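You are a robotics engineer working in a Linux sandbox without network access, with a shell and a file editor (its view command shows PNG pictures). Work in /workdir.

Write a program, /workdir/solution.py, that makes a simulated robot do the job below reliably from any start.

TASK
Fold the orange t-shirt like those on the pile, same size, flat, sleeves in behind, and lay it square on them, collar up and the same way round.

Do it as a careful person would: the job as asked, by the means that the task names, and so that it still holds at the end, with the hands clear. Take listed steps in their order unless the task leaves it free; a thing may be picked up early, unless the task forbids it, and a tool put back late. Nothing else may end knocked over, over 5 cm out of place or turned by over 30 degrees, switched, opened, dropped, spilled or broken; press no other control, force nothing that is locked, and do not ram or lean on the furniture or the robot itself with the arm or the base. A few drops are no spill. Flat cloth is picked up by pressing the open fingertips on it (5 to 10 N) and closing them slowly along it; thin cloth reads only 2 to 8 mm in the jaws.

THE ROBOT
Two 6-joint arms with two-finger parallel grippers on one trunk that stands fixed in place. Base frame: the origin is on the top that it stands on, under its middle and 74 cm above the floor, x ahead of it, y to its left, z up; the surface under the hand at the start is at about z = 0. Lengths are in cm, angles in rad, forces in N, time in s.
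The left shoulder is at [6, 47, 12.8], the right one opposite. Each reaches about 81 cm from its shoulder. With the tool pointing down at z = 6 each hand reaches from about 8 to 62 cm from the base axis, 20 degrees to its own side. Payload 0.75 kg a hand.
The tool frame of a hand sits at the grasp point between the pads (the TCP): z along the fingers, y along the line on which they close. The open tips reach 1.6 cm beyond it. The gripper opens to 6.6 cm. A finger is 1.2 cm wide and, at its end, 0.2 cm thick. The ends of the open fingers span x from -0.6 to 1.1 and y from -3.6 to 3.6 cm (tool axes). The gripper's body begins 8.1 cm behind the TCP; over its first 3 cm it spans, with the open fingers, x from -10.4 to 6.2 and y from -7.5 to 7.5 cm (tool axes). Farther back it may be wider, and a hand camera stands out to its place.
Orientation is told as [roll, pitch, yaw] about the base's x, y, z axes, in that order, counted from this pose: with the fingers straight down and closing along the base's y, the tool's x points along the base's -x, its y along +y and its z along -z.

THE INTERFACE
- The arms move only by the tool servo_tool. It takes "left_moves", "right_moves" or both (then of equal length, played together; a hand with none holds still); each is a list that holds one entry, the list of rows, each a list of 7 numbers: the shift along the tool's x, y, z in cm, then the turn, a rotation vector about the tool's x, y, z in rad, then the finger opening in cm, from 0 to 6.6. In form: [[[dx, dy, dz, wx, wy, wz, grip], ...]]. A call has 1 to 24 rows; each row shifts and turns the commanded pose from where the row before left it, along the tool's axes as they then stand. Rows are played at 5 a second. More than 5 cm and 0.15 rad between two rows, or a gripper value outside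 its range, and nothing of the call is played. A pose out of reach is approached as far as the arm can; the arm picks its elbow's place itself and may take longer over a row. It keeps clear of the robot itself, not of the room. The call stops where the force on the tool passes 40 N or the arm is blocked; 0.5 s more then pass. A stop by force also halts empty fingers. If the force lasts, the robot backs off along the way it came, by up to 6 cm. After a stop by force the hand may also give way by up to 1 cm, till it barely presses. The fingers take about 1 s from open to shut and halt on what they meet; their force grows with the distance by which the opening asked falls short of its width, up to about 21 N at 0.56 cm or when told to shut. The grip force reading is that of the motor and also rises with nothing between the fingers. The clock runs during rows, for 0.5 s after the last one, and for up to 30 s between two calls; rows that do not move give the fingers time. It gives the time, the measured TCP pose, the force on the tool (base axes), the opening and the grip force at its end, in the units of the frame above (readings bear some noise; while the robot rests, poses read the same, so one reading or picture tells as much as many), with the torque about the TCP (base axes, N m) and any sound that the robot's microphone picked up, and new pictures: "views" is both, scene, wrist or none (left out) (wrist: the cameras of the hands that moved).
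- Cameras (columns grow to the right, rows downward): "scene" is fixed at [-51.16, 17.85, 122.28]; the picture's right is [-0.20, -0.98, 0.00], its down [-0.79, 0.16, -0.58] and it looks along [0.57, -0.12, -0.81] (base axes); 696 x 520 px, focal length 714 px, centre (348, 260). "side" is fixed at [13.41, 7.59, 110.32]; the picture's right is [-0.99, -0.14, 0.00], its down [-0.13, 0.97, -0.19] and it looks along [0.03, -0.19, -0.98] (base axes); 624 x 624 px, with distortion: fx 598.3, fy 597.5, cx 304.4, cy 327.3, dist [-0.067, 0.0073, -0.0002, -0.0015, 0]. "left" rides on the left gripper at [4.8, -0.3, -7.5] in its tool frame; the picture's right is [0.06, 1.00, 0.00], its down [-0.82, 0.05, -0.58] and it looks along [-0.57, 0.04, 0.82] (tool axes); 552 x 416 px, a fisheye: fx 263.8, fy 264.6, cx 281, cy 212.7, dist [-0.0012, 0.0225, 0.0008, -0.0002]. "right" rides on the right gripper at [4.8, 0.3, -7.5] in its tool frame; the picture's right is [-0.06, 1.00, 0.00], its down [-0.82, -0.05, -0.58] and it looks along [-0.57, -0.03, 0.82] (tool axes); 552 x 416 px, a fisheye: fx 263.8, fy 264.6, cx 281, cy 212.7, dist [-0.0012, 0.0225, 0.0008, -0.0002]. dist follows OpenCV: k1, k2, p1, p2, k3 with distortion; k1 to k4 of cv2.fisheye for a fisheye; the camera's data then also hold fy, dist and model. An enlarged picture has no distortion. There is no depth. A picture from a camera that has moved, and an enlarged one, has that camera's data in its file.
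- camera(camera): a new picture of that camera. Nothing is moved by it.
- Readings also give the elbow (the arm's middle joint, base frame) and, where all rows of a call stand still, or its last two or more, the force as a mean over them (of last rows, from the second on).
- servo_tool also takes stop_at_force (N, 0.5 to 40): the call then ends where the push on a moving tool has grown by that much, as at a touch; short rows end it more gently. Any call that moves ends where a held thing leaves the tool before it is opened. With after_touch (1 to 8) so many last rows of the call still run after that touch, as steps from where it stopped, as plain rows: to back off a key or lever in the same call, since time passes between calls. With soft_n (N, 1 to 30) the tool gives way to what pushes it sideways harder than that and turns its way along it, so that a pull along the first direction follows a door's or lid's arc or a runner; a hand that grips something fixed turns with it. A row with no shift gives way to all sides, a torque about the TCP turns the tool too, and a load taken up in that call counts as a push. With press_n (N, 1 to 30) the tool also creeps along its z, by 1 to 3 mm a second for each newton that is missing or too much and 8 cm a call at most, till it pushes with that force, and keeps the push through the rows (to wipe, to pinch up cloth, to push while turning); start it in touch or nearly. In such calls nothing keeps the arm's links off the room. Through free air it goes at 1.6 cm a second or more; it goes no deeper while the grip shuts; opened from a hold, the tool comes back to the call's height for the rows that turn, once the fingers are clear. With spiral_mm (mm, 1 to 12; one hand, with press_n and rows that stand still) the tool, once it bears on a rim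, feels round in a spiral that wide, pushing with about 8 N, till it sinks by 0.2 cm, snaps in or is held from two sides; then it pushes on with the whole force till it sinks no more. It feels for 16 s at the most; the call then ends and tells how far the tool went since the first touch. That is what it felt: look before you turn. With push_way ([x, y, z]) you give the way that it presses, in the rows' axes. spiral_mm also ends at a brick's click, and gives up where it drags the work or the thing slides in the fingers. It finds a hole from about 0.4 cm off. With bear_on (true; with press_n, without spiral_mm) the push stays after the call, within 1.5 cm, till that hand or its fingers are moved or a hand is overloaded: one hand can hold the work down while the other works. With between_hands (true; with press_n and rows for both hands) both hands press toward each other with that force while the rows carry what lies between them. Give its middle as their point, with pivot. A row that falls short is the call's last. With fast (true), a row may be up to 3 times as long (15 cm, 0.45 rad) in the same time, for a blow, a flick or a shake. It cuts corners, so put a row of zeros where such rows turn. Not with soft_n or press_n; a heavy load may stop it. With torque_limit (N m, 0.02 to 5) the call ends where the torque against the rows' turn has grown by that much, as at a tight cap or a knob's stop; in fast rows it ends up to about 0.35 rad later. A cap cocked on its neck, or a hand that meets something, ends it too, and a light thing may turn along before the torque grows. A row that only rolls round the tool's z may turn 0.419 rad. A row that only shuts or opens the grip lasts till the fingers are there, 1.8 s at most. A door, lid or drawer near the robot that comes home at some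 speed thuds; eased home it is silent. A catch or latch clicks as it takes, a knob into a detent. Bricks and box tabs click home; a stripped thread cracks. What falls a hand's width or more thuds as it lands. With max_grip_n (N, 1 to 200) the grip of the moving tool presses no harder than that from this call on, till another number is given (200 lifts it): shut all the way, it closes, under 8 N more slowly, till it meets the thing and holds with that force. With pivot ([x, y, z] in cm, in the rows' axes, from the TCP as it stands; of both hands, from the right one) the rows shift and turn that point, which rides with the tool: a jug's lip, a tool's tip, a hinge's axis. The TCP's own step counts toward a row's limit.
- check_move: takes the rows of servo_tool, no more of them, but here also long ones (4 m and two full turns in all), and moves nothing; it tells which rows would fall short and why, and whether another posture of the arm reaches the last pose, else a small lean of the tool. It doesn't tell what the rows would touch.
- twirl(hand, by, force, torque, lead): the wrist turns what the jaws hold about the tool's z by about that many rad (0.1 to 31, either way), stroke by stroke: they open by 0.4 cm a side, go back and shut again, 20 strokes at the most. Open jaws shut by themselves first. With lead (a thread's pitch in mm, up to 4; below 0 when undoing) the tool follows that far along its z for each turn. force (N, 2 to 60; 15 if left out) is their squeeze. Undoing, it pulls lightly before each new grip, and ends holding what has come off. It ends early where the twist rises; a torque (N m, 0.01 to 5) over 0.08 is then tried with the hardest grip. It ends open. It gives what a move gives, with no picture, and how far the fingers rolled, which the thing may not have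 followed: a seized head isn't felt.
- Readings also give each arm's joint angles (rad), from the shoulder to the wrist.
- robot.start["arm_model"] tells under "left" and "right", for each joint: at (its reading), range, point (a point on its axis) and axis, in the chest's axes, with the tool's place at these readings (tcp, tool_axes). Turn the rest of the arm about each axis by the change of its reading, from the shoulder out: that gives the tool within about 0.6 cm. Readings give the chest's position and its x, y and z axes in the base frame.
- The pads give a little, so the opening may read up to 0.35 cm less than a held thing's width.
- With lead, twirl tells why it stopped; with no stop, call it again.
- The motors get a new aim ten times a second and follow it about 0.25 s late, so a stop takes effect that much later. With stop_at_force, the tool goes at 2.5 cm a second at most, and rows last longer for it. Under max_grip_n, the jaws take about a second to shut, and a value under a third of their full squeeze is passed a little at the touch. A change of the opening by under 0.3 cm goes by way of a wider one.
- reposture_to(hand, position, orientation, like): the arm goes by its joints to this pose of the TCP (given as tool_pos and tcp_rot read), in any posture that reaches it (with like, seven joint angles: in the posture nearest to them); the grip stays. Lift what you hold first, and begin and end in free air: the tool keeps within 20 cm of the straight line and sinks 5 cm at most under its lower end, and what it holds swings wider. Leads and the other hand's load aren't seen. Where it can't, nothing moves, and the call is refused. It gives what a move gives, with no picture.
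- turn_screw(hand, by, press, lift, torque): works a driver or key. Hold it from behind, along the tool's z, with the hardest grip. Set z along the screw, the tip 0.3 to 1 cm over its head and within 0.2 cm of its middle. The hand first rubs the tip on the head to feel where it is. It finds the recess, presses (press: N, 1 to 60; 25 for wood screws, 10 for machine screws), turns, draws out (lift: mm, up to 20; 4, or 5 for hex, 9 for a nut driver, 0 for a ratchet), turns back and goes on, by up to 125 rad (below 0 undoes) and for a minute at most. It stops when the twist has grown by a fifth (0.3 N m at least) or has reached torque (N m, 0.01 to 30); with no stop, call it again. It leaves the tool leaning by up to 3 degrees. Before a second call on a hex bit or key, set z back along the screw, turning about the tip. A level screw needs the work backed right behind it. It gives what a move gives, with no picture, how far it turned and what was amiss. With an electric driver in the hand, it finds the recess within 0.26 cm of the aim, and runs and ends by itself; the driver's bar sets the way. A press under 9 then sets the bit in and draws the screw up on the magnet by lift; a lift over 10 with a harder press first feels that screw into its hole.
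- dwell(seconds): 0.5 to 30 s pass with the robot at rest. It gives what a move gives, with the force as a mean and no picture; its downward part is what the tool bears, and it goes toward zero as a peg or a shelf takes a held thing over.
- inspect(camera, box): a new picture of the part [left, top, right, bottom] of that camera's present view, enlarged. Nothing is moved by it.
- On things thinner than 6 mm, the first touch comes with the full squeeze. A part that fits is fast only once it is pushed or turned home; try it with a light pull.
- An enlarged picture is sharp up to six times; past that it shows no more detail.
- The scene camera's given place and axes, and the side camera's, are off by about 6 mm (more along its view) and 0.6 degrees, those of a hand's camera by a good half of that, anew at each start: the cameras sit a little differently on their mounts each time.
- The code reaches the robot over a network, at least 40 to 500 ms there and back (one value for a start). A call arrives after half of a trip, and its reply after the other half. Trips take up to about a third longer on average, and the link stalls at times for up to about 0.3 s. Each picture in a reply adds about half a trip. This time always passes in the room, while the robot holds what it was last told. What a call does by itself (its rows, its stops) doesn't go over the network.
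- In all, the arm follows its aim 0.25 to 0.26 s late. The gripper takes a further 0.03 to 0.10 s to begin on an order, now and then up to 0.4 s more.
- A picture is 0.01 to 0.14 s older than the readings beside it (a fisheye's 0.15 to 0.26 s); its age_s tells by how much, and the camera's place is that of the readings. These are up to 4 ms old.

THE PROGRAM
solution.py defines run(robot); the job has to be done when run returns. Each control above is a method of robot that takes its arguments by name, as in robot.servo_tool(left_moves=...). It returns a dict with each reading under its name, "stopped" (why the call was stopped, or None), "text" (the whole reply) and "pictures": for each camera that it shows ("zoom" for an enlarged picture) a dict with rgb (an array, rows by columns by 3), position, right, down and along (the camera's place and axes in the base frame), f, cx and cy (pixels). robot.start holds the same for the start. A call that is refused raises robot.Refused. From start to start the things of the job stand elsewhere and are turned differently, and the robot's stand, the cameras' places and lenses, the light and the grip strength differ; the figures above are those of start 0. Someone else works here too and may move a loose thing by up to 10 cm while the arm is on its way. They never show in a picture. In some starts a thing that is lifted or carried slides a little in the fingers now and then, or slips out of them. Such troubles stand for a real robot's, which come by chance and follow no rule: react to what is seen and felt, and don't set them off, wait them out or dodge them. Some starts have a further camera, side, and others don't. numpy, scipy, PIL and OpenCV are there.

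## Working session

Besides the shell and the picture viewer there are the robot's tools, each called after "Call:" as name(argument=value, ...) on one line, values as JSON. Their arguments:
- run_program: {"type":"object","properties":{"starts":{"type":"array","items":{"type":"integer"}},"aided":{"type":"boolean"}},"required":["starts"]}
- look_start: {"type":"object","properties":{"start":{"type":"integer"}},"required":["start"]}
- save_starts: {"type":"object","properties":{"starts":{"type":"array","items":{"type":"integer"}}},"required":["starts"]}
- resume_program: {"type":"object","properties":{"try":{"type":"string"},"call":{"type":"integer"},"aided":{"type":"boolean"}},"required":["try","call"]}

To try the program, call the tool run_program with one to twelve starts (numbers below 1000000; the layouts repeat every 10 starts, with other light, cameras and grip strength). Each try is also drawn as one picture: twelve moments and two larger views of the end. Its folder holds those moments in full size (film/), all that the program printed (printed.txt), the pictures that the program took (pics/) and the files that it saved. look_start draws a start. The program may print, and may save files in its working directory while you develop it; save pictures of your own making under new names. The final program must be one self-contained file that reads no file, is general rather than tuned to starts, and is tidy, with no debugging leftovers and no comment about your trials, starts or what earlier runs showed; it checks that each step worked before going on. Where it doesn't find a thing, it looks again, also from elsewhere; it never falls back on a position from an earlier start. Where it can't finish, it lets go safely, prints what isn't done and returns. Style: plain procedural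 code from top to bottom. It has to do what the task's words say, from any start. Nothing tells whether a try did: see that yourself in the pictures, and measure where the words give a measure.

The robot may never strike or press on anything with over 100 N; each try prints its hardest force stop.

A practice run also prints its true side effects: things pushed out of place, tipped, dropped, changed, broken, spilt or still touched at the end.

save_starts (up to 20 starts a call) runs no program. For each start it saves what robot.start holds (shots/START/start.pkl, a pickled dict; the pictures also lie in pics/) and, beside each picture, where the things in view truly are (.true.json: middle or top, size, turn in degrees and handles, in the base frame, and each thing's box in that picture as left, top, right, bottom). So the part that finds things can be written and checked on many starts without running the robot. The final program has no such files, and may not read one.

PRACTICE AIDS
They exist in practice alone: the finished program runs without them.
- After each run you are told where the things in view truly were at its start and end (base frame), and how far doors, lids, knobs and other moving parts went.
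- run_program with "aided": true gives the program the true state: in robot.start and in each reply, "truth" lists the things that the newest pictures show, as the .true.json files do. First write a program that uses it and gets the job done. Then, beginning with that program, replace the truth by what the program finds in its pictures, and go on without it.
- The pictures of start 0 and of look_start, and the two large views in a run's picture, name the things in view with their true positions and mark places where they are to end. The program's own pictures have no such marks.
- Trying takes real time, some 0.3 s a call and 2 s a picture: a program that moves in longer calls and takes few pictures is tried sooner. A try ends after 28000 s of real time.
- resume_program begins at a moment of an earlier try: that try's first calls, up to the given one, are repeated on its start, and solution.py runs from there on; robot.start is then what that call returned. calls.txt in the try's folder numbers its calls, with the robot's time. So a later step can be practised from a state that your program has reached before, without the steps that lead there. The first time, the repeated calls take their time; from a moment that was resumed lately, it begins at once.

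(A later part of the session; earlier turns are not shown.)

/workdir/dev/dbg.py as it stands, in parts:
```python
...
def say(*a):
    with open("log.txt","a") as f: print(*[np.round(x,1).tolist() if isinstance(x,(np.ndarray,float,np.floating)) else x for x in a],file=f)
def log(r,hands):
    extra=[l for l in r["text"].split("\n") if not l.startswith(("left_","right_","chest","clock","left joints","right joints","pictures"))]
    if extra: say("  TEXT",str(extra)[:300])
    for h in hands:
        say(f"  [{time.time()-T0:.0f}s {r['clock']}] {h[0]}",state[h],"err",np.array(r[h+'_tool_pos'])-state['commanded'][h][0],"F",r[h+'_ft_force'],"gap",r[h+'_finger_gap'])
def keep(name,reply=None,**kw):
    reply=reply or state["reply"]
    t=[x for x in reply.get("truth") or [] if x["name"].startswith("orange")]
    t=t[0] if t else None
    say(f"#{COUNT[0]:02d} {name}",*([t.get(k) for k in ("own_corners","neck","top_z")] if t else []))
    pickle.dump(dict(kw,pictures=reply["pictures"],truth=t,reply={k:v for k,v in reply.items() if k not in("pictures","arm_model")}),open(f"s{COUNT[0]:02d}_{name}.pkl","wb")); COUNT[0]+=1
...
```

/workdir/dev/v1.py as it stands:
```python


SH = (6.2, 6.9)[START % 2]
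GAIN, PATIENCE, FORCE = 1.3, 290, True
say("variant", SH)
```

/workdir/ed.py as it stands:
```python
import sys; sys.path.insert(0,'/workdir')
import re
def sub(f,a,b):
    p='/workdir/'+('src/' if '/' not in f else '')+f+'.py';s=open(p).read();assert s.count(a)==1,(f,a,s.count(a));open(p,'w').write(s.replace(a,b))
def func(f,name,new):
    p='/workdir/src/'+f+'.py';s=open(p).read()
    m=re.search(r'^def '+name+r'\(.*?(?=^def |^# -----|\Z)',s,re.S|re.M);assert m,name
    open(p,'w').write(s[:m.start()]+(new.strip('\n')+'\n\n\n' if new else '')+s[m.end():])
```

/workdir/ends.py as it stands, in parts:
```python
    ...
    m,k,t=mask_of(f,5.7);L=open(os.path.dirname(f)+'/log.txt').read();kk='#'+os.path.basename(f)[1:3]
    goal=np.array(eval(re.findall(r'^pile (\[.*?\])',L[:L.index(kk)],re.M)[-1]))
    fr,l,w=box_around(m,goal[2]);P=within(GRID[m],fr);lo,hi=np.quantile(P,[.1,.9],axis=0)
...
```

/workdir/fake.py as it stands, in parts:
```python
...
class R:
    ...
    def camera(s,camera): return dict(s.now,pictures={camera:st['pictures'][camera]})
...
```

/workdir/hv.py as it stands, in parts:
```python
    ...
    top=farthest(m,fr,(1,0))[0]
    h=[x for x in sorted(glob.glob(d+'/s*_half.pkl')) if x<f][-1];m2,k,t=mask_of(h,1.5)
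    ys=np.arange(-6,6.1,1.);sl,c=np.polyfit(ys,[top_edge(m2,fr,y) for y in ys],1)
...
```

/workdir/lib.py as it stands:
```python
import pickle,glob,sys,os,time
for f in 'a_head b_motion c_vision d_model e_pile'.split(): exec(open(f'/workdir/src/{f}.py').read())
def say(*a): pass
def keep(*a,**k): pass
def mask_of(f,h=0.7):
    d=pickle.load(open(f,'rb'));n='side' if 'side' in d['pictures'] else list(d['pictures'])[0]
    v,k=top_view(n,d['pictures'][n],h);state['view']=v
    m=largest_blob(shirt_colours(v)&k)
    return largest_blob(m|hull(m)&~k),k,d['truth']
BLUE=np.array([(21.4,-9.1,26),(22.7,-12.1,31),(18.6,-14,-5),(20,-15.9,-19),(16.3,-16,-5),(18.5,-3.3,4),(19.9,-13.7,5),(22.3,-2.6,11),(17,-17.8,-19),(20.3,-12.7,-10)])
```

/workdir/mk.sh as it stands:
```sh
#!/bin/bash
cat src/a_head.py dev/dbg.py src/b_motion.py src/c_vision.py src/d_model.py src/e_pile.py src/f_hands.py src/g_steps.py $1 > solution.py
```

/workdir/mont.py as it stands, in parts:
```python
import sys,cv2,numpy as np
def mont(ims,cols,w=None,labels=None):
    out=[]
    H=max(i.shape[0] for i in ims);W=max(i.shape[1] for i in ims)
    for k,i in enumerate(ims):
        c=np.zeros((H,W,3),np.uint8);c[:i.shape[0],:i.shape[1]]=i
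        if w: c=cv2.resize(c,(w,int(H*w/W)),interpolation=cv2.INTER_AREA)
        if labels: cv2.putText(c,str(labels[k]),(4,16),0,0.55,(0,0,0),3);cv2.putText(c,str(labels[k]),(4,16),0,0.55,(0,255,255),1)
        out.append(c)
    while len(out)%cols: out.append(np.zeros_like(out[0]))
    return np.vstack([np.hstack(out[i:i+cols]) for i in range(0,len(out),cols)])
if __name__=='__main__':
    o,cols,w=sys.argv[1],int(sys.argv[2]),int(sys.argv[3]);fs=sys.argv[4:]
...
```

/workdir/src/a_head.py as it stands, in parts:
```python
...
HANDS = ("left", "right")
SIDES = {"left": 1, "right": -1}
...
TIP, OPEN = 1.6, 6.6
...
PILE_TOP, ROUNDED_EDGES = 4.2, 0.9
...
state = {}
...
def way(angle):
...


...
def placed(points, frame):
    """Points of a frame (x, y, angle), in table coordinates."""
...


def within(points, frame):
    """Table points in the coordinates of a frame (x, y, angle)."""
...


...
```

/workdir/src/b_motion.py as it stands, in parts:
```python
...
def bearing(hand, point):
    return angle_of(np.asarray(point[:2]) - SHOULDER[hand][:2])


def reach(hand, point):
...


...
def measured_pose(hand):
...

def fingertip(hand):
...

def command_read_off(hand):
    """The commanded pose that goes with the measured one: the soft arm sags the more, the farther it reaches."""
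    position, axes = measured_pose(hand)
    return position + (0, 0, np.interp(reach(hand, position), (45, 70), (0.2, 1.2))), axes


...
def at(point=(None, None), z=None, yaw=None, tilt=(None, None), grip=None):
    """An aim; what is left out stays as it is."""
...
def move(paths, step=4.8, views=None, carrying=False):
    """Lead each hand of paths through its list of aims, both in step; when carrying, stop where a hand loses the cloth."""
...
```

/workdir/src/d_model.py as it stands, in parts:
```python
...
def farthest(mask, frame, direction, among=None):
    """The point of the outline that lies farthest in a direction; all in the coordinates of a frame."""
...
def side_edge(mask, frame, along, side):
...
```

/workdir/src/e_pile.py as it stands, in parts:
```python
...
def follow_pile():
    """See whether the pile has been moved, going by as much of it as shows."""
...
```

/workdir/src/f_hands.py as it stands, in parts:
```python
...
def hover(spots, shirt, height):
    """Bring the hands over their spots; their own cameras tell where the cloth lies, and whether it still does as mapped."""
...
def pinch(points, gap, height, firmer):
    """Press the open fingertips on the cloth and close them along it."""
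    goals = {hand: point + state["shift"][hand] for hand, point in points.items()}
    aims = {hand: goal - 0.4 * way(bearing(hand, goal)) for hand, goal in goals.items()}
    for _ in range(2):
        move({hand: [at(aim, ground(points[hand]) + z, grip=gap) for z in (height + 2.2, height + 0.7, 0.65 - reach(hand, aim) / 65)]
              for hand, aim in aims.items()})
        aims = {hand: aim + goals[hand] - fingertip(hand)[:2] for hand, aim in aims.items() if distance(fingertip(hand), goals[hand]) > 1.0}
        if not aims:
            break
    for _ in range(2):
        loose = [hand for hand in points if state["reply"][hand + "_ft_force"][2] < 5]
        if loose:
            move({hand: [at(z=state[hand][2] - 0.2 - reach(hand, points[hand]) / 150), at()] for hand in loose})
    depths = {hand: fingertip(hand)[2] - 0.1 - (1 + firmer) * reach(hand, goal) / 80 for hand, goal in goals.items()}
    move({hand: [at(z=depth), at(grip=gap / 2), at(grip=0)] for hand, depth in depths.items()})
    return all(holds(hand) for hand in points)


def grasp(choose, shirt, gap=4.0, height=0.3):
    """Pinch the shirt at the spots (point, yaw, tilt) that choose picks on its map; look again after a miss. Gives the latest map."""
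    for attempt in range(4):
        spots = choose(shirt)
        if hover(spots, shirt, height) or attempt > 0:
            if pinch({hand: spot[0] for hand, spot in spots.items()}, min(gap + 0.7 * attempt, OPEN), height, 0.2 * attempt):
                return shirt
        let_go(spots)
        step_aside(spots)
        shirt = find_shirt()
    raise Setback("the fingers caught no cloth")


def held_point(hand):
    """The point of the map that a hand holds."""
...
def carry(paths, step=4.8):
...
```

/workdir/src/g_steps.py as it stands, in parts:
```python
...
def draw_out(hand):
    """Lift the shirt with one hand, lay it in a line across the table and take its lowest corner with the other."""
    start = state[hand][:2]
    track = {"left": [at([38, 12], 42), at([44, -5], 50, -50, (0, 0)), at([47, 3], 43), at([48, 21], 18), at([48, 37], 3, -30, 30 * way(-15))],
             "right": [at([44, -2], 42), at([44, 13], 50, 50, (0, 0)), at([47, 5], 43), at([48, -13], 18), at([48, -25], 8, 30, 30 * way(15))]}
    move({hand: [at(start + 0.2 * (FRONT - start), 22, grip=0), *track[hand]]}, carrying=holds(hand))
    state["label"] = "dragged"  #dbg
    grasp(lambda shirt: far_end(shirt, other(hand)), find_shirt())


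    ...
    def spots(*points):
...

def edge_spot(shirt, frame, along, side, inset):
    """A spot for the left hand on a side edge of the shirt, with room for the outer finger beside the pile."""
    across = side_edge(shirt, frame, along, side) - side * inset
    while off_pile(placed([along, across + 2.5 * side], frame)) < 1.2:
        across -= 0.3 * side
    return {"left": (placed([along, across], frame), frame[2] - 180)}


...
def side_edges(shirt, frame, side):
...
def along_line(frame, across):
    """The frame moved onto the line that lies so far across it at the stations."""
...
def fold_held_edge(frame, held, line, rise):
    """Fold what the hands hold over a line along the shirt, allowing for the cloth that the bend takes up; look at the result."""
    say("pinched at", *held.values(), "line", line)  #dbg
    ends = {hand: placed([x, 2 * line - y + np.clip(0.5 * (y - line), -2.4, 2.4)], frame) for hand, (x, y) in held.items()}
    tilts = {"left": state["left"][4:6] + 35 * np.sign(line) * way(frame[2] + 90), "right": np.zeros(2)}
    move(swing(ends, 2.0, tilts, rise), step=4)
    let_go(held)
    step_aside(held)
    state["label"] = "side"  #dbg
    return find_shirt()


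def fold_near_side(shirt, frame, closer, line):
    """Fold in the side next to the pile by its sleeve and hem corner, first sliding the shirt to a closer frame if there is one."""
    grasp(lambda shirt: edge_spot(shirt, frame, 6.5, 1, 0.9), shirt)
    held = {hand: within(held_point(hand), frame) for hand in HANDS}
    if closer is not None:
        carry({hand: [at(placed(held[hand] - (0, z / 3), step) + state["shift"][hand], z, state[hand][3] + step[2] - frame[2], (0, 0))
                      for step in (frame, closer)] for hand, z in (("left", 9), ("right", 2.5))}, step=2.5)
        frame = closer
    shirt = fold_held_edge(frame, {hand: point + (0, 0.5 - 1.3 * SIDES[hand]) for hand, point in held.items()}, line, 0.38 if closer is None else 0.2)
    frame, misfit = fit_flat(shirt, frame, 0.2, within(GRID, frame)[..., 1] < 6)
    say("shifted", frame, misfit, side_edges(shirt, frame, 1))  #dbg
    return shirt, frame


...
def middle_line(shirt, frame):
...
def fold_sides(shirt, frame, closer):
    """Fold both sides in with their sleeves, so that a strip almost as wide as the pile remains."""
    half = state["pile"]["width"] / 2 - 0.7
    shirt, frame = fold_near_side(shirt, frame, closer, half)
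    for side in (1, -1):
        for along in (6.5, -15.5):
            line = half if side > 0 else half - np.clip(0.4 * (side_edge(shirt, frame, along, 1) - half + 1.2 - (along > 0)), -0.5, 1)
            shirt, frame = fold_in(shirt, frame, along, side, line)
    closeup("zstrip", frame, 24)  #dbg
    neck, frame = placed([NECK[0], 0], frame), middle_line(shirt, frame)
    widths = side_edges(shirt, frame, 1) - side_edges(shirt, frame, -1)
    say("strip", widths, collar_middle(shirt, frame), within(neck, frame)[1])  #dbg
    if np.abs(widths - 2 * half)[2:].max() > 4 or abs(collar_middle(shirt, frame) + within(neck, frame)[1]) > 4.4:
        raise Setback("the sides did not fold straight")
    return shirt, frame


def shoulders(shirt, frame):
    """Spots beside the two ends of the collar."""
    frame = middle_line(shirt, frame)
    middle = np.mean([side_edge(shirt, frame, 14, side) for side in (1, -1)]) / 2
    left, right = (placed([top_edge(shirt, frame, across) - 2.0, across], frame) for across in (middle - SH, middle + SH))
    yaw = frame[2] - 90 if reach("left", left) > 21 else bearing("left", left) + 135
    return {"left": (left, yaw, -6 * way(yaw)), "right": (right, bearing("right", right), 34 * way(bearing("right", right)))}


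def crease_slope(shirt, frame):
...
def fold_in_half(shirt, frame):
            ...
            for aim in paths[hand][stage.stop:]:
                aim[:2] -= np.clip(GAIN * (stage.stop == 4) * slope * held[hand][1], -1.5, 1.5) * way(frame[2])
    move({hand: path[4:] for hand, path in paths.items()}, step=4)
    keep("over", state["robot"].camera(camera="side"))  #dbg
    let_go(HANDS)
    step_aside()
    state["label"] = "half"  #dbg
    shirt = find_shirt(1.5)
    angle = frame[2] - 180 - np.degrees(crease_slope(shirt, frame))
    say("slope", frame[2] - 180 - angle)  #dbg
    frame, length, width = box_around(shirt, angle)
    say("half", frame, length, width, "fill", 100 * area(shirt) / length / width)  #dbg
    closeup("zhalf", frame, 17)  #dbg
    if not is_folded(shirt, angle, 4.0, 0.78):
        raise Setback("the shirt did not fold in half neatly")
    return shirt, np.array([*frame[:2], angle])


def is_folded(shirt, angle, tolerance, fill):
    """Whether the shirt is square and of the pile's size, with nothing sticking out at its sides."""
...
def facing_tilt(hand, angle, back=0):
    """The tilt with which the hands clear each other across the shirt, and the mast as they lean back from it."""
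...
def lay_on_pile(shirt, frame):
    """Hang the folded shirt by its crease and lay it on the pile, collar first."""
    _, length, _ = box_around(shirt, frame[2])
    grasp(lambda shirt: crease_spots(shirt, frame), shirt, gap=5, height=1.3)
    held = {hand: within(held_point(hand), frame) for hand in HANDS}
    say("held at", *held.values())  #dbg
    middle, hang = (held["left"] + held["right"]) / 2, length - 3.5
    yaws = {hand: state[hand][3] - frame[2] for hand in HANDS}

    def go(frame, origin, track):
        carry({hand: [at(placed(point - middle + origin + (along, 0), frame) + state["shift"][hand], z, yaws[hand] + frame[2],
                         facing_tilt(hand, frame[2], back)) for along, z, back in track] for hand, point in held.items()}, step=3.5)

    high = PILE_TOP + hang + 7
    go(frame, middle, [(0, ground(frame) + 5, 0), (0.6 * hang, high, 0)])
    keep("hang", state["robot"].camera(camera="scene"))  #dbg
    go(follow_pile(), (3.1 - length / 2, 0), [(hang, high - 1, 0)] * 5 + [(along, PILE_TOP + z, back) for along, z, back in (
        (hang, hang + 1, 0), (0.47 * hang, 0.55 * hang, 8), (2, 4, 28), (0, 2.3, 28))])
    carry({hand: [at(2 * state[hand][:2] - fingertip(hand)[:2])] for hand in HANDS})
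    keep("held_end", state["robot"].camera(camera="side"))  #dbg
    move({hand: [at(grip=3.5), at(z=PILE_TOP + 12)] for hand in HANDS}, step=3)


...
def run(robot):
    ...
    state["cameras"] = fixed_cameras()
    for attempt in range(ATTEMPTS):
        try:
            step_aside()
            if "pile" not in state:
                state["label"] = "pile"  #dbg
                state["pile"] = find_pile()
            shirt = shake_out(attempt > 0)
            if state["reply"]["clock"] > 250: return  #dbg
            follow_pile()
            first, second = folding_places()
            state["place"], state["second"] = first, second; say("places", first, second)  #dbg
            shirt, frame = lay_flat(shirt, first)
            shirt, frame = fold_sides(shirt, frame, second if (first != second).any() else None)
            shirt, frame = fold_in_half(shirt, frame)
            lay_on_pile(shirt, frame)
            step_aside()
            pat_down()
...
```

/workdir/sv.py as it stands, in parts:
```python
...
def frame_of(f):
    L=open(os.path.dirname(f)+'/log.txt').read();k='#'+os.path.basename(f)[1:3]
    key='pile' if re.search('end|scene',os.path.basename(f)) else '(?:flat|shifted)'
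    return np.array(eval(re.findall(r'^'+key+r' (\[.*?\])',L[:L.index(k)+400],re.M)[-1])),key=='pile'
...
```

View /workdir/v/c.png

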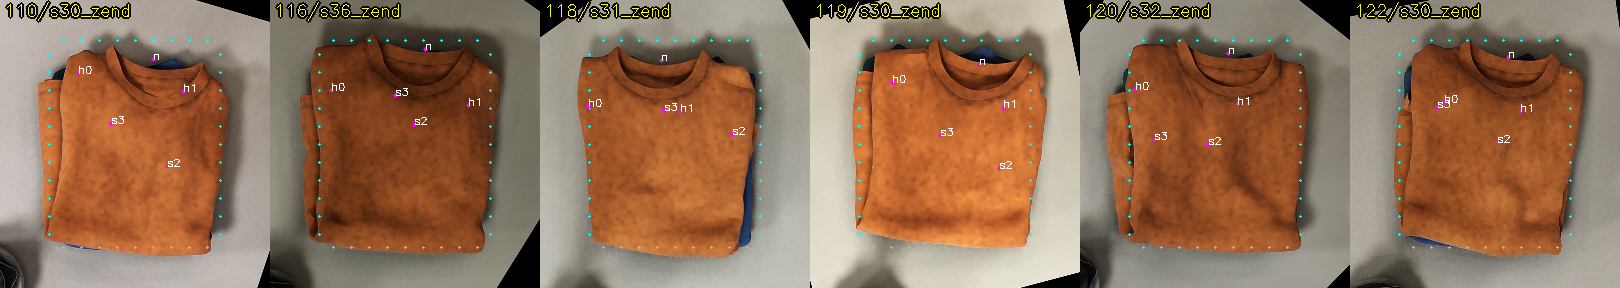

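```bash
cd /workdir && cat > sl.py <<'E'
from lib import *
import sv
exec(open('src/f_hands.py').read());exec(open('src/g_steps.py').read())
for z in sorted(glob.glob(f'runs/{sys.argv[1]}_start*/s*_zstrip.pkl')):
    d=os.path.dirname(z);F=sorted(glob.glob(d+'/s*.pkl'))
    g=[x for x in F if x<z and '_side' in x][-1];m,k,t0=mask_of(g);fr=middle_line(m,sv.frame_of(z)[0])
    out=[]
    for f in [g]+[x for x in F if x>z and x.split('_')[-1] in('mid.pkl','over.pkl','half.pkl')][:4]:
        t=pickle.load(open(f,'rb'))['truth']
        if t: out.append(np.round(within(np.array(t['own_corners'])[2:,:2],fr)).astype(int))
    out=np.array(out)
    X=[-20,-17,-11,-5,1,7,13,17]
    print(z[14:-15],'s2',*[f'{a},{b}' for a,b in out[:,0]],' s3',*[f'{a},{b}' for a,b in out[:,1]]);print('    ',*[np.round([s*side_edge(m,fr,x,s) for x in X],1) for s in(1,-1)])
E
python sl.py 017; BOX=10,62,-14,34 python tv.py 8 4.5 $(ls runs/017_start{114,123,122,115}/s*_{mid,over,half}.pkl)
```

```text
110 s2 7,4 3,4 -5,5 -10,5 -9,5  s3 8,-3 0,-4 -7,-5 -10,-5 -10,-5
     [7.5 8.1 9.2 9.7 9.5 8.7 8.2 7.7] [9.5 9.6 9.2 9.3 9.1 8.8 8.7 8.6]
111 s2 8,-1  s3 12,-3
     [7.9 8.3 9.3 9.8 9.6 9.1 8.6 8.1] [7.5 8.5 9.7 9.6 9.3 9.1 9.3 9.2]
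114 s2 7,8 -5,11 -14,11 -18,12 -18,12  s3 8,-3 -1,-5 -9,-5 -12,-5 -11,-5
     [8.6 8.9 9.4 9.4 9.3 8.6 8.2 7.9] [10.1 10.2  9.4  9.6  9.1  9.   8.4  7.9]
115 s2 10,9 -6,8 -15,7 -19,8 -18,9  s3 7,0 -5,2 -13,3 -15,3 -15,3
     [ 9.7  9.1 10.2 10.4 10.1  9.9  9.9  9.6] [10.2  9.8 10.  10.4  9.9  9.9 10.   9.9]
116 s2 10,6 -7,4 -15,3 -15,3 -15,3  s3 9,-3 -4,-3 -13,-3 -17,-3 -17,-3
     [ 6.1  7.8  9.8 10.   9.8  9.3  9.2  8.9] [ 8.6  9.4  9.8 10.   9.8  9.5  9.5  9.3]
117 s2 12,7  s3 10,0
     [8.3 9.6 9.8 9.5 9.4 8.8 9.5 9.7] [10.6  9.5  9.5  9.8  9.4  9.1  9.   8.8]
118 s2 11,8 -6,7 -15,6 -16,7 -15,7  s3 7,-1 -1,-1 -7,-3 -10,-3 -9,-3
     [7.7 7.9 8.2 8.7 8.4 8.2 8.  7.6] [9.7 9.3 9.2 8.6 8.3 8.1 8.  8.1]
119 s2 11,7 -1,5 -8,6 -11,6 -11,6  s3 9,-2 -4,-1 -13,-2 -14,-1 -14,-1
     [6.7 7.5 9.5 9.9 9.8 9.2 9.  8.4] [10.8 10.   9.7  9.6  9.3  9.2  9.3  9. ]
120 s2 8,3 -2,0 -10,1 -13,1 -12,1  s3 10,-4 -3,-6 -7,-7 -12,-7 -12,-7
     [ 8.7  9.4 10.1  9.9  9.7  8.8  8.   7.5] [8.8 9.8 9.7 9.9 9.3 8.8 8.4 8.1]
121 s2 8,3  s3 6,-3
     [8.7 9.2 9.5 9.5 9.4 9.3 9.5 9.2] [9.3 9.  9.4 9.6 9.3 9.2 9.9 9.1]
122 s2 7,4 -6,3 -12,3 -14,3 -13,3  s3 9,-6 -4,-6 -13,-7 -16,-7 -16,-7
     [ 9.8  9.8 10.   9.7  9.6  8.8  8.6  8.2] [ 9.6  9.8 10.  10.   9.6  8.9  8.8  8.5]
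123 s2 7,8 -2,13 -11,13 -14,14 -14,14  s3 9,-1 -3,-4 -8,-6 -11,-6 -11,-6
     [6.5 7.5 9.2 9.7 9.5 9.1 8.8 8.6] [9.7 9.2 9.6 9.4 9.2 8.9 9.  8.8]
```

View /workdir/v/a.png

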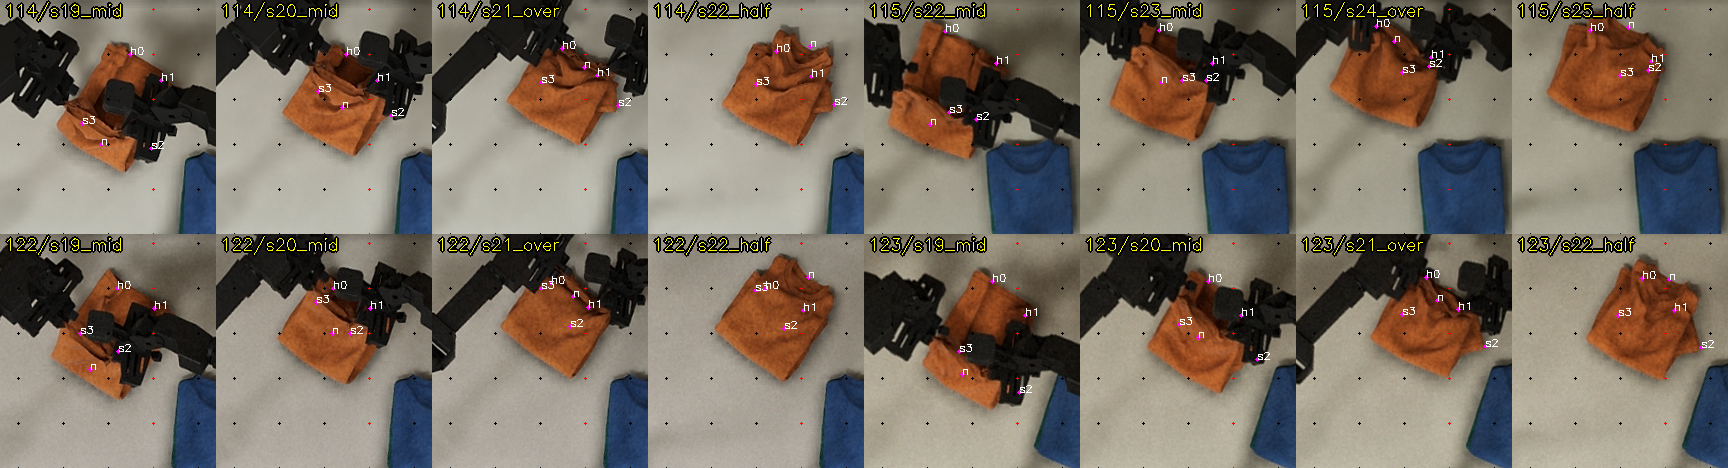

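```bash
cd /workdir && cat > sl2.py <<'E'
from lib import *
import sv
R=[]
for z in sorted(glob.glob(f'runs/{sys.argv[1]}_start*/s*_zstrip.pkl')):
    d=os.path.dirname(z);F=sorted(glob.glob(d+'/s*.pkl'));log=open(d+'/log.txt').read()
    fl=[x for x in F if x<z and '_flat' in x][-1];fr0=np.array(eval(re.findall(r'^flat (\[.*?\])',log[log.index('#'+os.path.basename(fl)[1:3]):],re.M)[0]))
    g=[x for x in F if x<z and '_side' in x][-1];fr=sv.frame_of(z)[0]
    T=lambda f,fr:np.round(within(np.array(pickle.load(open(f,'rb'))['truth']['own_corners'])[2:,:2],fr)).astype(int).tolist()
    h=[x for x in F if x>z and x.endswith('_half.pkl')][:1]
    try: r=[T(fl,fr0),T(g,fr)]+[T(x,fr) for x in h]
    except Exception: continue
    R.append((z[6:8]+'/'+z[14:-15],r))
for k in(0,1):
    print('near' if k==0 else 'far')
    print(' | '.join(n+' '+'>'.join(f'{a[k][0]},{a[k][1]}' for a in r) for n,r in sorted(R,key=lambda x:abs(x[1][0][k][1]))))
E
python sl2.py '01[5-7]'; BOX="(-25,27,-26,26)" python sv.py 6 5 runs/017_start*/s*_flat.pkl
```

```text
near
16/100 9,14>11,7>-12,2 | 16/112 9,14>11,8>-11,6 | 15/0 9,15>8,6 | 15/4 10,15>10,2>-14,1 | 16/102 9,15>9,5>-14,-1 | 15/2 10,16>11,2>-14,1 | 15/22 9,16>11,4>-13,3 | 15/6 10,16>11,5>-15,6 | 15/9 8,16>8,4>-12,4 | 16/105 9,16>10,7>-15,6 | 16/106 9,16>9,4 | 16/107 8,16>9,4>-14,1 | 16/113 8,16>8,7>-11,2 | 17/110 7,16>7,4>-9,5 | 17/115 9,16>10,9>-18,8 | 17/118 7,16>11,9>-16,6 | 15/1 8,17>9,2>-13,-1 | 15/8 8,17>10,4>-14,4 | 16/108 10,17>12,4 | 16/113 15,17>14,4>-13,2 | 17/114 9,17>8,7>-17,13 | 17/116 10,17>10,6>-15,3 | 17/119 9,17>11,6>-11,6 | 15/3 7,18>6,5>-12,5 | 15/7 11,18>10,1>-18,1 | 16/101 9,18>9,3>-16,2 | 16/103 10,18>11,3>-15,-3 | 16/112 9,18>8,2>-9,-1 | 17/120 8,18>8,2>-12,1 | 17/121 9,18>8,2 | 17/122 8,18>7,3>-13,3 | 15/5 7,19>6,3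 | 17/123 10,19>7,8>-14,14 | 17/111 9,21>8,0 | 16/104 11,22>6,8>-21,7 | 17/117 11,22>12,6 | 15/23 13,23>5,2
far
16/104 9,-9>9,-7>-17,-9 | 15/2 10,-15>7,-7>-12,-5 | 16/103 10,-15>7,-3>-15,-8 | 17/114 9,-15>8,-4>-12,-5 | 17/115 11,-15>7,0>-15,3 | 17/118 10,-15>7,0>-9,-3 | 17/122 10,-15>9,-7>-16,-7 | 15/22 12,-16>9,-6>-16,-6 | 15/3 12,-16>10,-3>-15,-1 | 16/102 10,-16>10,-4>-11,-8 | 16/112 10,-16>8,-5>-7,-8 | 17/120 11,-16>10,-4>-12,-7 | 17/123 10,-16>9,-2>-11,-6 | 15/23 12,-17>7,-4 | 15/8 10,-17>7,-1>-10,2 | 16/101 12,-17>7,-4>-12,-7 | 16/113 11,-17>11,0>-13,-5 | 17/119 11,-17>9,-3>-14,-2 | 15/4 10,-18>6,-1>-14,-3 | 15/6 11,-18>10,-4>-17,0 | 15/7 11,-18>9,2>-15,2 | 15/9 11,-18>9,-3>-12,-1 | 16/105 11,-18>7,2>-17,-3 | 16/106 11,-18>9,-2 | 16/107 12,-18>8,-1>-19,-3 | 16/113 11,-18>6,-2>-12,-4 | 17/116 12,-18>9,-3>-17,-3 | 17/117 14,-18>10,-1 | 15/0 13,-19>11,-3 | 15/5 11,-19>6,-2 | 16/112 11,-19>11,-2>-13,-4 | 15/1 12,-20>11,-3>-14,-8 | 16/108 12,-20>9,1 | 17/110 10,-21>8,-3>-10,-5 | 17/111 11,-21>12,-2 | 17/121 12,-21>5,-4 | 16/100 14,-22>7,-4>-9,-5
```

View /workdir/v/a.png

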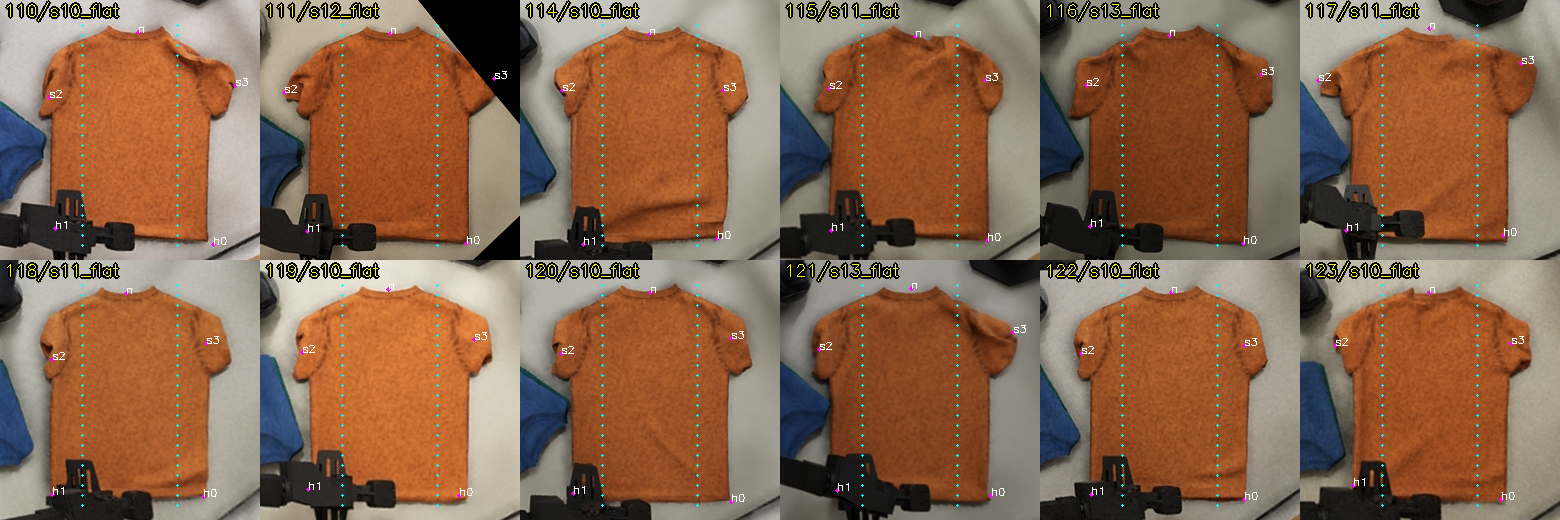

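```bash
cd /workdir && for d in runs/017_start*; do echo -n "${d:14} "; grep -h "^pinched at.*line" $d/log.txt | sed 's/pinched at//' | tr '\n' ';'; grep -h "^places" $d/log.txt | head -1; done; grep -h "^held at" runs/017_start*/log.txt | tr '\n' ';'; for n in 110 116 118 119 120 122; do grep -B2 "held_end" runs/017_start$n/log.txt | head -2 | cut -c1-110; grep "^shift [lr]" runs/017_start$n/log.txt | awk -v n=$(grep -c "^shift [lr]" <(sed '/^held at/q' runs/017_start$n/log.txt)) 'NR>n-2 && NR<=n+1 {printf "%s %s%s ",$2,$3,$4}'; echo; done
```

```text
110  [5.9, 15.2] [-18.4, 15.9] line 8.7; [6.2, -18.9] line -8.7; [-15.9, -13.2] line -8.6;places [31.5, 18.5, 152.0] [31.5, 18.5, 152.0]
111  [6.2, 18.3] [-19.4, 16.5] line 8.7; [6.2, -18.8] line -8.2; [-15.7, -13.3] line -8.3;places [32.0, 17.5, 154.0] [32.0, 17.5, 154.0]
114  [6.0, 14.9] [-20.0, 16.3] line 8.7; [6.2, -19.0] line -8.9; [-15.8, -10.7] line -7.7;places [30.5, 12.0, 146.0] [30.5, 12.0, 146.0]
115  [6.1, 16.3] [-18.5, 16.0] line 8.7; [-15.9, 9.8] line 8.7; [6.1, -20.4] line -8.1; [-15.9, -10.6] line -8.4;places [32.0, 23.5, 148.0] [32.5, 18.0, 158.0]
116  [6.2, 17.0] [-18.3, 15.5] line 8.8; [6.3, -19.7] line -8.4; [-15.8, -13.1] line -8.3; [-15.9, -10.6] line -8.3;places [31.5, 16.0, 154.0] [31.5, 16.0, 154.0]
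117  [6.5, 15.9] [-18.9, 17.3] line 8.7; [6.2, -20.5] line -8.8; [-15.7, -9.3] line -7.7;places [33.0, 25.5, 156.0] [32.0, 19.5, 158.0]
118  [5.9, 14.2] [-18.9, 16.8] line 8.7; [6.4, -20.0] line -8.6; [-15.8, -12.5] line -8.9;places [31.5, 11.0, 142.0] [31.5, 11.0, 142.0]
119  [6.0, 16.5] [-18.7, 16.2] line 8.7; [6.1, -19.7] line -8.7; [-15.9, -11.3] line -8.9;places [30.5, 15.5, 150.0] [30.5, 15.5, 150.0]
120  [5.9, 17.2] [-19.2, 15.4] line 8.7; [5.9, -19.6] line -8.6; [-16.0, -13.0] line -8.0; [-15.9, -12.6] line -8.0;places [31.5, 18.5, 152.0] [31.5, 18.5, 152.0]
121  [6.2, 16.6] [-19.8, 15.5] line 9.0; [6.2, -20.5] line -9.2; [-15.6, -11.1] line -8.3;places [31.0, 17.0, 160.0] [31.0, 17.0, 160.0]
122  [6.1, 15.7] [-19.3, 16.3] line 8.7; [6.2, -18.4] line -8.7; [-15.8, -11.3] line -7.8;places [31.5, 14.0, 146.0] [31.5, 14.0, 146.0]
123  [5.8, 15.1] [-18.5, 15.8] line 8.7; [6.1, -19.1] line -8.4; [-15.7, -9.3] line -8.5;places [31.0, 13.0, 146.0] [31.0, 13.0, 146.0]
held at [-9.6, 5.0] [-8.9, -6.6];held at [-10.0, 6.4] [-9.4, -5.1];held at [-8.9, 5.2] [-8.5, -6.4];held at [-9.4, 6.2] [-8.4, -6.0];held at [-9.8, 5.6] [-9.3, -6.0];held at [-9.5, 5.8] [-9.1, -5.5];  [1775s 209.0] l [10.3, -6.6, 6.5, -64.4, -14.6, -34.3, 0.0] err [1.0, 0.0, -0.8] F [2.6, -1.5, 3.4] gap 0.6
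  [1775s 209.0] r [15.6, -19.1, 6.5, 115.6, -43.1, 25.3, 0.0] err [1.1, 0.0, -0.6] F [7.6, 3.9, 3.0] gap 0.7
left [1.0,1.4] right [0.8,-1.0] left [-0.6,-0.4] 
  [1873s 215.9] l [9.5, -8.4, 6.5, -83.7, -25.1, -27.5, 0.0] err [1.0, 0.2, -0.8] F [2.0, 1.9, 3.1] gap 0.6
  [1873s 215.9] r [10.4, -21.8, 6.5, 96.3, -32.4, 38.1, 0.0] err [1.0, 0.8, -0.6] F [7.3, 3.0, 5.2] gap 0.6
left [0.4,0.0] right [-0.4,-1.6] left [-1.4,-0.8] 
  [1755s 196.9] l [8.6, -9.3, 6.5, -108.9, -34.5, -14.2, 0.0] err [2.6, -0.4, 0.1] F [7.7, -10.3, 10.9] gap 0.
  [1755s 196.9] r [6.3, -20.6, 6.5, 71.1, -13.1, 48.2, 0.0] err [0.6, 0.1, -0.5] F [6.2, 4.8, 0.7] gap 0.7
left [-0.2,-0.4] right [-0.4,-0.2] left [-3.6,-0.6] 
  [1746s 203.1] l [11.7, -4.8, 6.5, -101.8, -32.4, -18.4, 0.0] err [1.9, 0.1, -0.7] F [7.2, -5.5, 6.8] gap 0.6
  [1746s 203.1] r [9.9, -17.7, 6.5, 78.2, -19.0, 46.2, 0.0] err [1.2, 0.1, -0.1] F [7.6, 1.8, 6.7] gap 0.6
left [-0.2,-0.2] right [-0.4,-1.0] left [-1.4,0.8] 
  [1681s 200.9] l [10.4, -7.6, 6.5, -63.4, -14.0, -34.5, 0.0] err [0.2, 0.7, -0.8] F [-0.3, 8.2, 2.0] gap 0.6
  [1681s 200.9] r [15.6, -20.5, 6.5, 116.6, -43.6, 24.5, 0.0] err [0.9, 0.6, -0.5] F [7.0, 5.7, 4.0] gap 0.7
left [0.4,0.6] right [0.6,-2.0] left [-1.6,-0.2] 
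  [1636s 183.1] l [9.9, -6.3, 6.5, -95.9, -30.4, -21.6, 0.0] err [1.9, -0.0, -0.7] F [5.7, -6.3, 5.1] gap 0.7
  [1636s 183.1] r [8.1, -18.0, 6.5, 84.1, -23.6, 44.1, 0.0] err [0.9, 0.0, -0.8] F [5.6, 1.2, 1.9] gap 0.6
left [1.0,1.0] right [-0.4,0.6] left [-1.4,0.4] 
```

```bash
cd /workdir && cat > /tmp/e3.py <<'E'
from ed import *
func('b_motion','command_read_off','''
def sag(hand, point):
    """How far the soft arm hangs below its command."""
    return np.interp(reach(hand, point), (45, 70), (0.2, 1.2))


def command_read_off(hand):
    position, axes = measured_pose(hand)
    return position + (0, 0, sag(hand, position)), axes
''')
sub('f_hands','''    depths = {hand: fingertip(hand)[2] - 0.1 - (1 + firmer) * reach(hand, goal) / 80 for hand, goal in goals.items()}
    move({hand: [at(z=depth), at(grip=gap / 2), at(grip=0)] for hand, depth in depths.items()})''',
'''    depths = {hand: fingertip(hand)[2] - (1 + firmer) * reach(hand, goal) / 71 for hand, goal in goals.items()}
    move({hand: [at(z=z) for z in np.linspace(state[hand][2], depth, 4)[1:]] + [at(grip=gap / 2), at(grip=0)] for hand, depth in depths.items()})''')
sub('f_hands','state[hand][2] - 0.2 - reach(hand, points[hand]) / 150','state[hand][2] - reach(hand, points[hand]) / 105')
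sub('f_hands','''        if hover(spots, shirt, height) or attempt > 0:
            if pinch({hand: spot[0] for hand, spot in spots.items()}, min(gap + 0.7 * attempt, OPEN), height, 0.2 * attempt):
                return shirt
''','''        if hover(spots, shirt, height) or attempt > 0:
            with contextlib.suppress(Setback):
                if pinch({hand: spot[0] for hand, spot in spots.items()}, min(gap + 0.7 * attempt, OPEN), height, 0.2 * attempt):
                    return shirt
''')
sub('a_head','import re\n','import contextlib\nimport re\n')
sub('g_steps','''[at([44, -2], 42), at([44, 13], 50, 50, (0, 0)), at([47, 5], 43), at([48, -13], 18), at([48, -25], 8, 30, 30 * way(15))]''','''[at([44, -2], 42), at([44, 5], 50, 50, (0, 0)), at([47, -3], 43), at([48, -21], 18), at([48, -28], 11, 30, 15 * way(15))]''')
sub('g_steps','''def edge_spot(shirt, frame, along, side, inset):
    """A spot for the left hand on a side edge of the shirt, with room for the outer finger beside the pile."""
    across = side_edge(shirt, frame, along, side) - side * inset
''','''def edge_spot(shirt, frame, sleeve, side):
    """A spot for the left hand on a sleeve, or on the side edge near the hem, with room for the outer finger beside the pile."""
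    if sleeve:
        along, across = farthest(shirt, frame, (-0.5, side), lambda x, y: np.abs(x - 7.7) < 2.3) + (1.2, -0.9 * side)
    else:
        along, across = -16.0, side_edge(shirt, frame, -16.0, side) - 0.5 * side
''')
sub('g_steps','edge_spot(shirt, frame, 6.5, 1, 0.9)','edge_spot(shirt, frame, True, 1)')
sub('g_steps','{hand: point + (0, 0.5 - 1.3 * SIDES[hand]) for hand, point in held.items()}','{"left": held["left"] - (0, 0.8), "right": held["right"] + (0, 2.6)}')
func('g_steps','fold_in','''
def fold_in(shirt, frame, sleeve, side, line):
    """Fold a sleeve or the lower part of a side in over a line, unless it is there already; the other edge tells how the shirt slid."""
    for leeway in (2.3, 2.9, 3.5):
        if side * side_edge(shirt, frame, 7.0 if sleeve else -16.0, side) < line + leeway:
            break
        other_edge = side_edges(shirt, frame, -side)
        grasp(lambda shirt: edge_spot(shirt, frame, sleeve, side), shirt)
        shirt = fold_held_edge(frame, {"left": within(held_point("left"), frame)}, side * line, 0.38 if sleeve else 0.7)
        frame = along_line(frame, side_edges(shirt, frame, -side) - other_edge)
        say("shifted", frame, side_edges(shirt, frame, side))  #dbg
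    return shirt, frame
''')
sub('g_steps','''    for side in (1, -1):
        for along in (6.5, -15.5):
            line = half if side > 0 else half - np.clip(0.4 * (side_edge(shirt, frame, along, 1) - half + 1.2 - (along > 0)), -0.5, 1)
            shirt, frame = fold_in(shirt, frame, along, side, line)
''','''    shirt, frame = fold_in(shirt, frame, True, 1, half)
    shirt, frame = fold_in(shirt, frame, False, 1, half - 0.8)
    surplus = np.clip(0.4 * (side_edge(shirt, frame, 7.0, 1) - half + 0.5), -0.5, 1)
    shirt, frame = fold_in(shirt, frame, True, -1, half - surplus)
    shirt, frame = fold_in(shirt, frame, False, -1, half - 1.7)
''')
sub('g_steps','''    yaw = frame[2] - 90 if reach("left", left) > 21 else bearing("left", left) + 135
    return {"left": (left, yaw, -6 * way(yaw)), "right"''','''    yaw, lean = (frame[2] - 90, -6) if reach("left", left) > 21 else (bearing("left", left) + 135, 0)
    return {"left": (left, yaw, lean * way(yaw)), "right"''')
sub('g_steps','''        carry({hand: [at(placed(point - middle + origin + (along, 0), frame) + state["shift"][hand], z, yaws[hand] + frame[2],
                         facing_tilt(hand, frame[2], back)) for along, z, back in track] for hand, point in held.items()}, step=3.5)
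''','''        paths = {hand: [] for hand in HANDS}
        for along, z, back in track:
            for hand in HANDS:
                point = placed(held[hand] - middle + origin + (along, 0), frame) + state["shift"][hand]
                paths[hand].append(at(point, z + sag(hand, point), yaws[hand] + frame[2], facing_tilt(hand, frame[2], back)))
        carry(paths, step=3.5)
''')
sub('g_steps','''    go(follow_pile(), (3.1 - length / 2, 0), [(hang, high - 1, 0)] * 5 + [(along, PILE_TOP + z, back) for along, z, back in (
        (hang, hang + 1, 0), (0.47 * hang, 0.55 * hang, 8), (2, 4, 28), (0, 2.3, 28))])''','''    goal, origin = follow_pile() + (0, 0, 2), (3.1 - length / 2, 0)
    go(goal, origin, [(hang, high - 1.5, 0)] * 3)
    keep("hang2", state["robot"].camera(camera="scene"))  #dbg
    go(goal, origin, [(along, PILE_TOP + z, back) for along, z, back in (
        (hang, hang + 0.5, 0), (0.47 * hang, 0.53 * hang, 8), (2, 3.7, 28), (0, 2.0, 28))])''')
sub('g_steps','is_folded(shirt, angle, 4.0, 0.78)','is_folded(shirt, angle, 5.5, 0.75)')
sub('g_steps','angle = frame[2] - 180 - np.degrees(crease_slope(shirt, frame))\n    say("slope", frame[2] - 180 - angle)','angle = frame[2] - 180 - np.degrees(crease_slope(shirt, frame)) / 2\n    say("slope", 2 * (frame[2] - 180 - angle))')
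sub('dev/v1','1.3, 290, True','1.3, 150, False')
sub('dev/v1','(6.2, 6.9)','(6.7, 7.3)')
sub('g_steps','            if state["reply"]["clock"] > 250: return  #dbg\n','')
E
PYTHONPATH=/workdir python /tmp/e3.py; ./mk.sh dev/v1.py; for n in 0 1 5 7 ; do python fake.py $n; grep -h "SETBACK\|FAR\|CLOSE" /tmp/f/x_start$n/log.txt | cut -c1-100; done
```

```text
The orange shirt lies folded on the pile.
ok 181.6 s cpu 5.614841451999999
CLOSE 0.5 LOW 33.2 POST 23.7 157.4 [27.3, 2.1, 31.6] [34.5, -10.2, 30.8]
The orange shirt lies folded on the pile.
ok 181.0 s cpu 4.536259188000001
CLOSE 0.7 LOW 33.5 POST 24.1 157.0 [28.4, -0.3, 31.7] [36.4, -12.1, 30.9]
The orange shirt lies folded on the pile.
ok 193.0 s cpu 5.678123609
The orange shirt lies folded on the pile.
ok 191.2 s cpu 4.641681537
```

```bash
cd /workdir && cat > /tmp/e3.py <<'E'
from ed import *
sub('g_steps','''    if sleeve:
        along, across = farthest(shirt, frame, (-0.5, side), lambda x, y: np.abs(x - 7.7) < 2.3) + (1.2, -0.9 * side)
    else:
        along, across = -16.0, side_edge(shirt, frame, -16.0, side) - 0.5 * side
''','''    along = -16.0
    if sleeve:
        along = 1 + max(np.arange(5.5, 9.6, 0.5), key=lambda x: min(side * side_edge(shirt, frame, x, side), 18.2) - 0.2 * x)
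    across = side_edge(shirt, frame, along, side) - side * (0.9 if sleeve else 0.5)
''')
E
PYTHONPATH=/workdir python /tmp/e3.py; ./mk.sh dev/v1.py; python fake.py 3; cat > /tmp/t.py <<'E'
from lib import *
exec(open('src/f_hands.py').read());exec(open('src/g_steps.py').read())
for fl in sorted(glob.glob('runs/017_start*/s*_flat.pkl')):
    d=os.path.dirname(fl);log=open(d+'/log.txt').read();fr=np.array(eval(re.findall(r'^flat (\[.*?\])',log,re.M)[0]))
    state['pile']=dict(frame=np.array(eval(re.findall(r'^pile (\[.*?\])',log,re.M)[0])),length=22.9,width=18.8)
    m,k,t=mask_of(fl);print(d[14:],*[np.round(within(edge_spot(m,fr,True,s)['left'][0],fr),1) for s in(1,-1)],round(side_edge(m,fr,8,1),1))
E
PYTHONPATH=/workdir python /tmp/t.py
```

```text
The orange shirt lies folded on the pile.
ok 183.4 s cpu 5.82944498Traceback (most recent call last):
  File "/tmp/t.py", line 1, in <module>
    from lib import *
  File "/workdir/lib.py", line 2, in <module>
    for f in 'a_head b_motion c_vision d_model e_pile'.split(): exec(open(f'/workdir/src/{f}.py').read())
                                                                ~~~~^^^^^^^^^^^^^^^^^^^^^^^^^^^^^^^^^^^^^
  File "<string>", line 9, in <module>
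ModuleNotFoundError: No module named 'cv2'
```

```bash
cd /workdir && python - < /tmp/t.py
```

```text
110 [ 6.5 16.6] [  6.5 -19.1] 17.4
111 [ 6.5 19.5] [  6.5 -19.3] 21.1
114 [ 9.5 18. ] [  6.5 -18.4] 17.7
115 [ 6.5 18. ] [  7.5 -17.6] 18.2
116 [ 6.5 18.3] [  6.5 -19.7] 19.2
117 [ 8.5 19.9] [  6.5 -19.1] 21.5
118 [ 6.5 16. ] [  6.5 -19.3] 17.1
119 [ 6.5 17.9] [  6.5 -19.4] 18.3
120 [ 6.5 18.3] [  6.5 -19.5] 19.0
121 [ 6.5 17.8] [  6.5 -19.6] 19.2
122 [ 6.5 17.2] [  6.5 -18.6] 18.7
123 [ 9.  17.6] [  6.5 -19.3] 18.4
```

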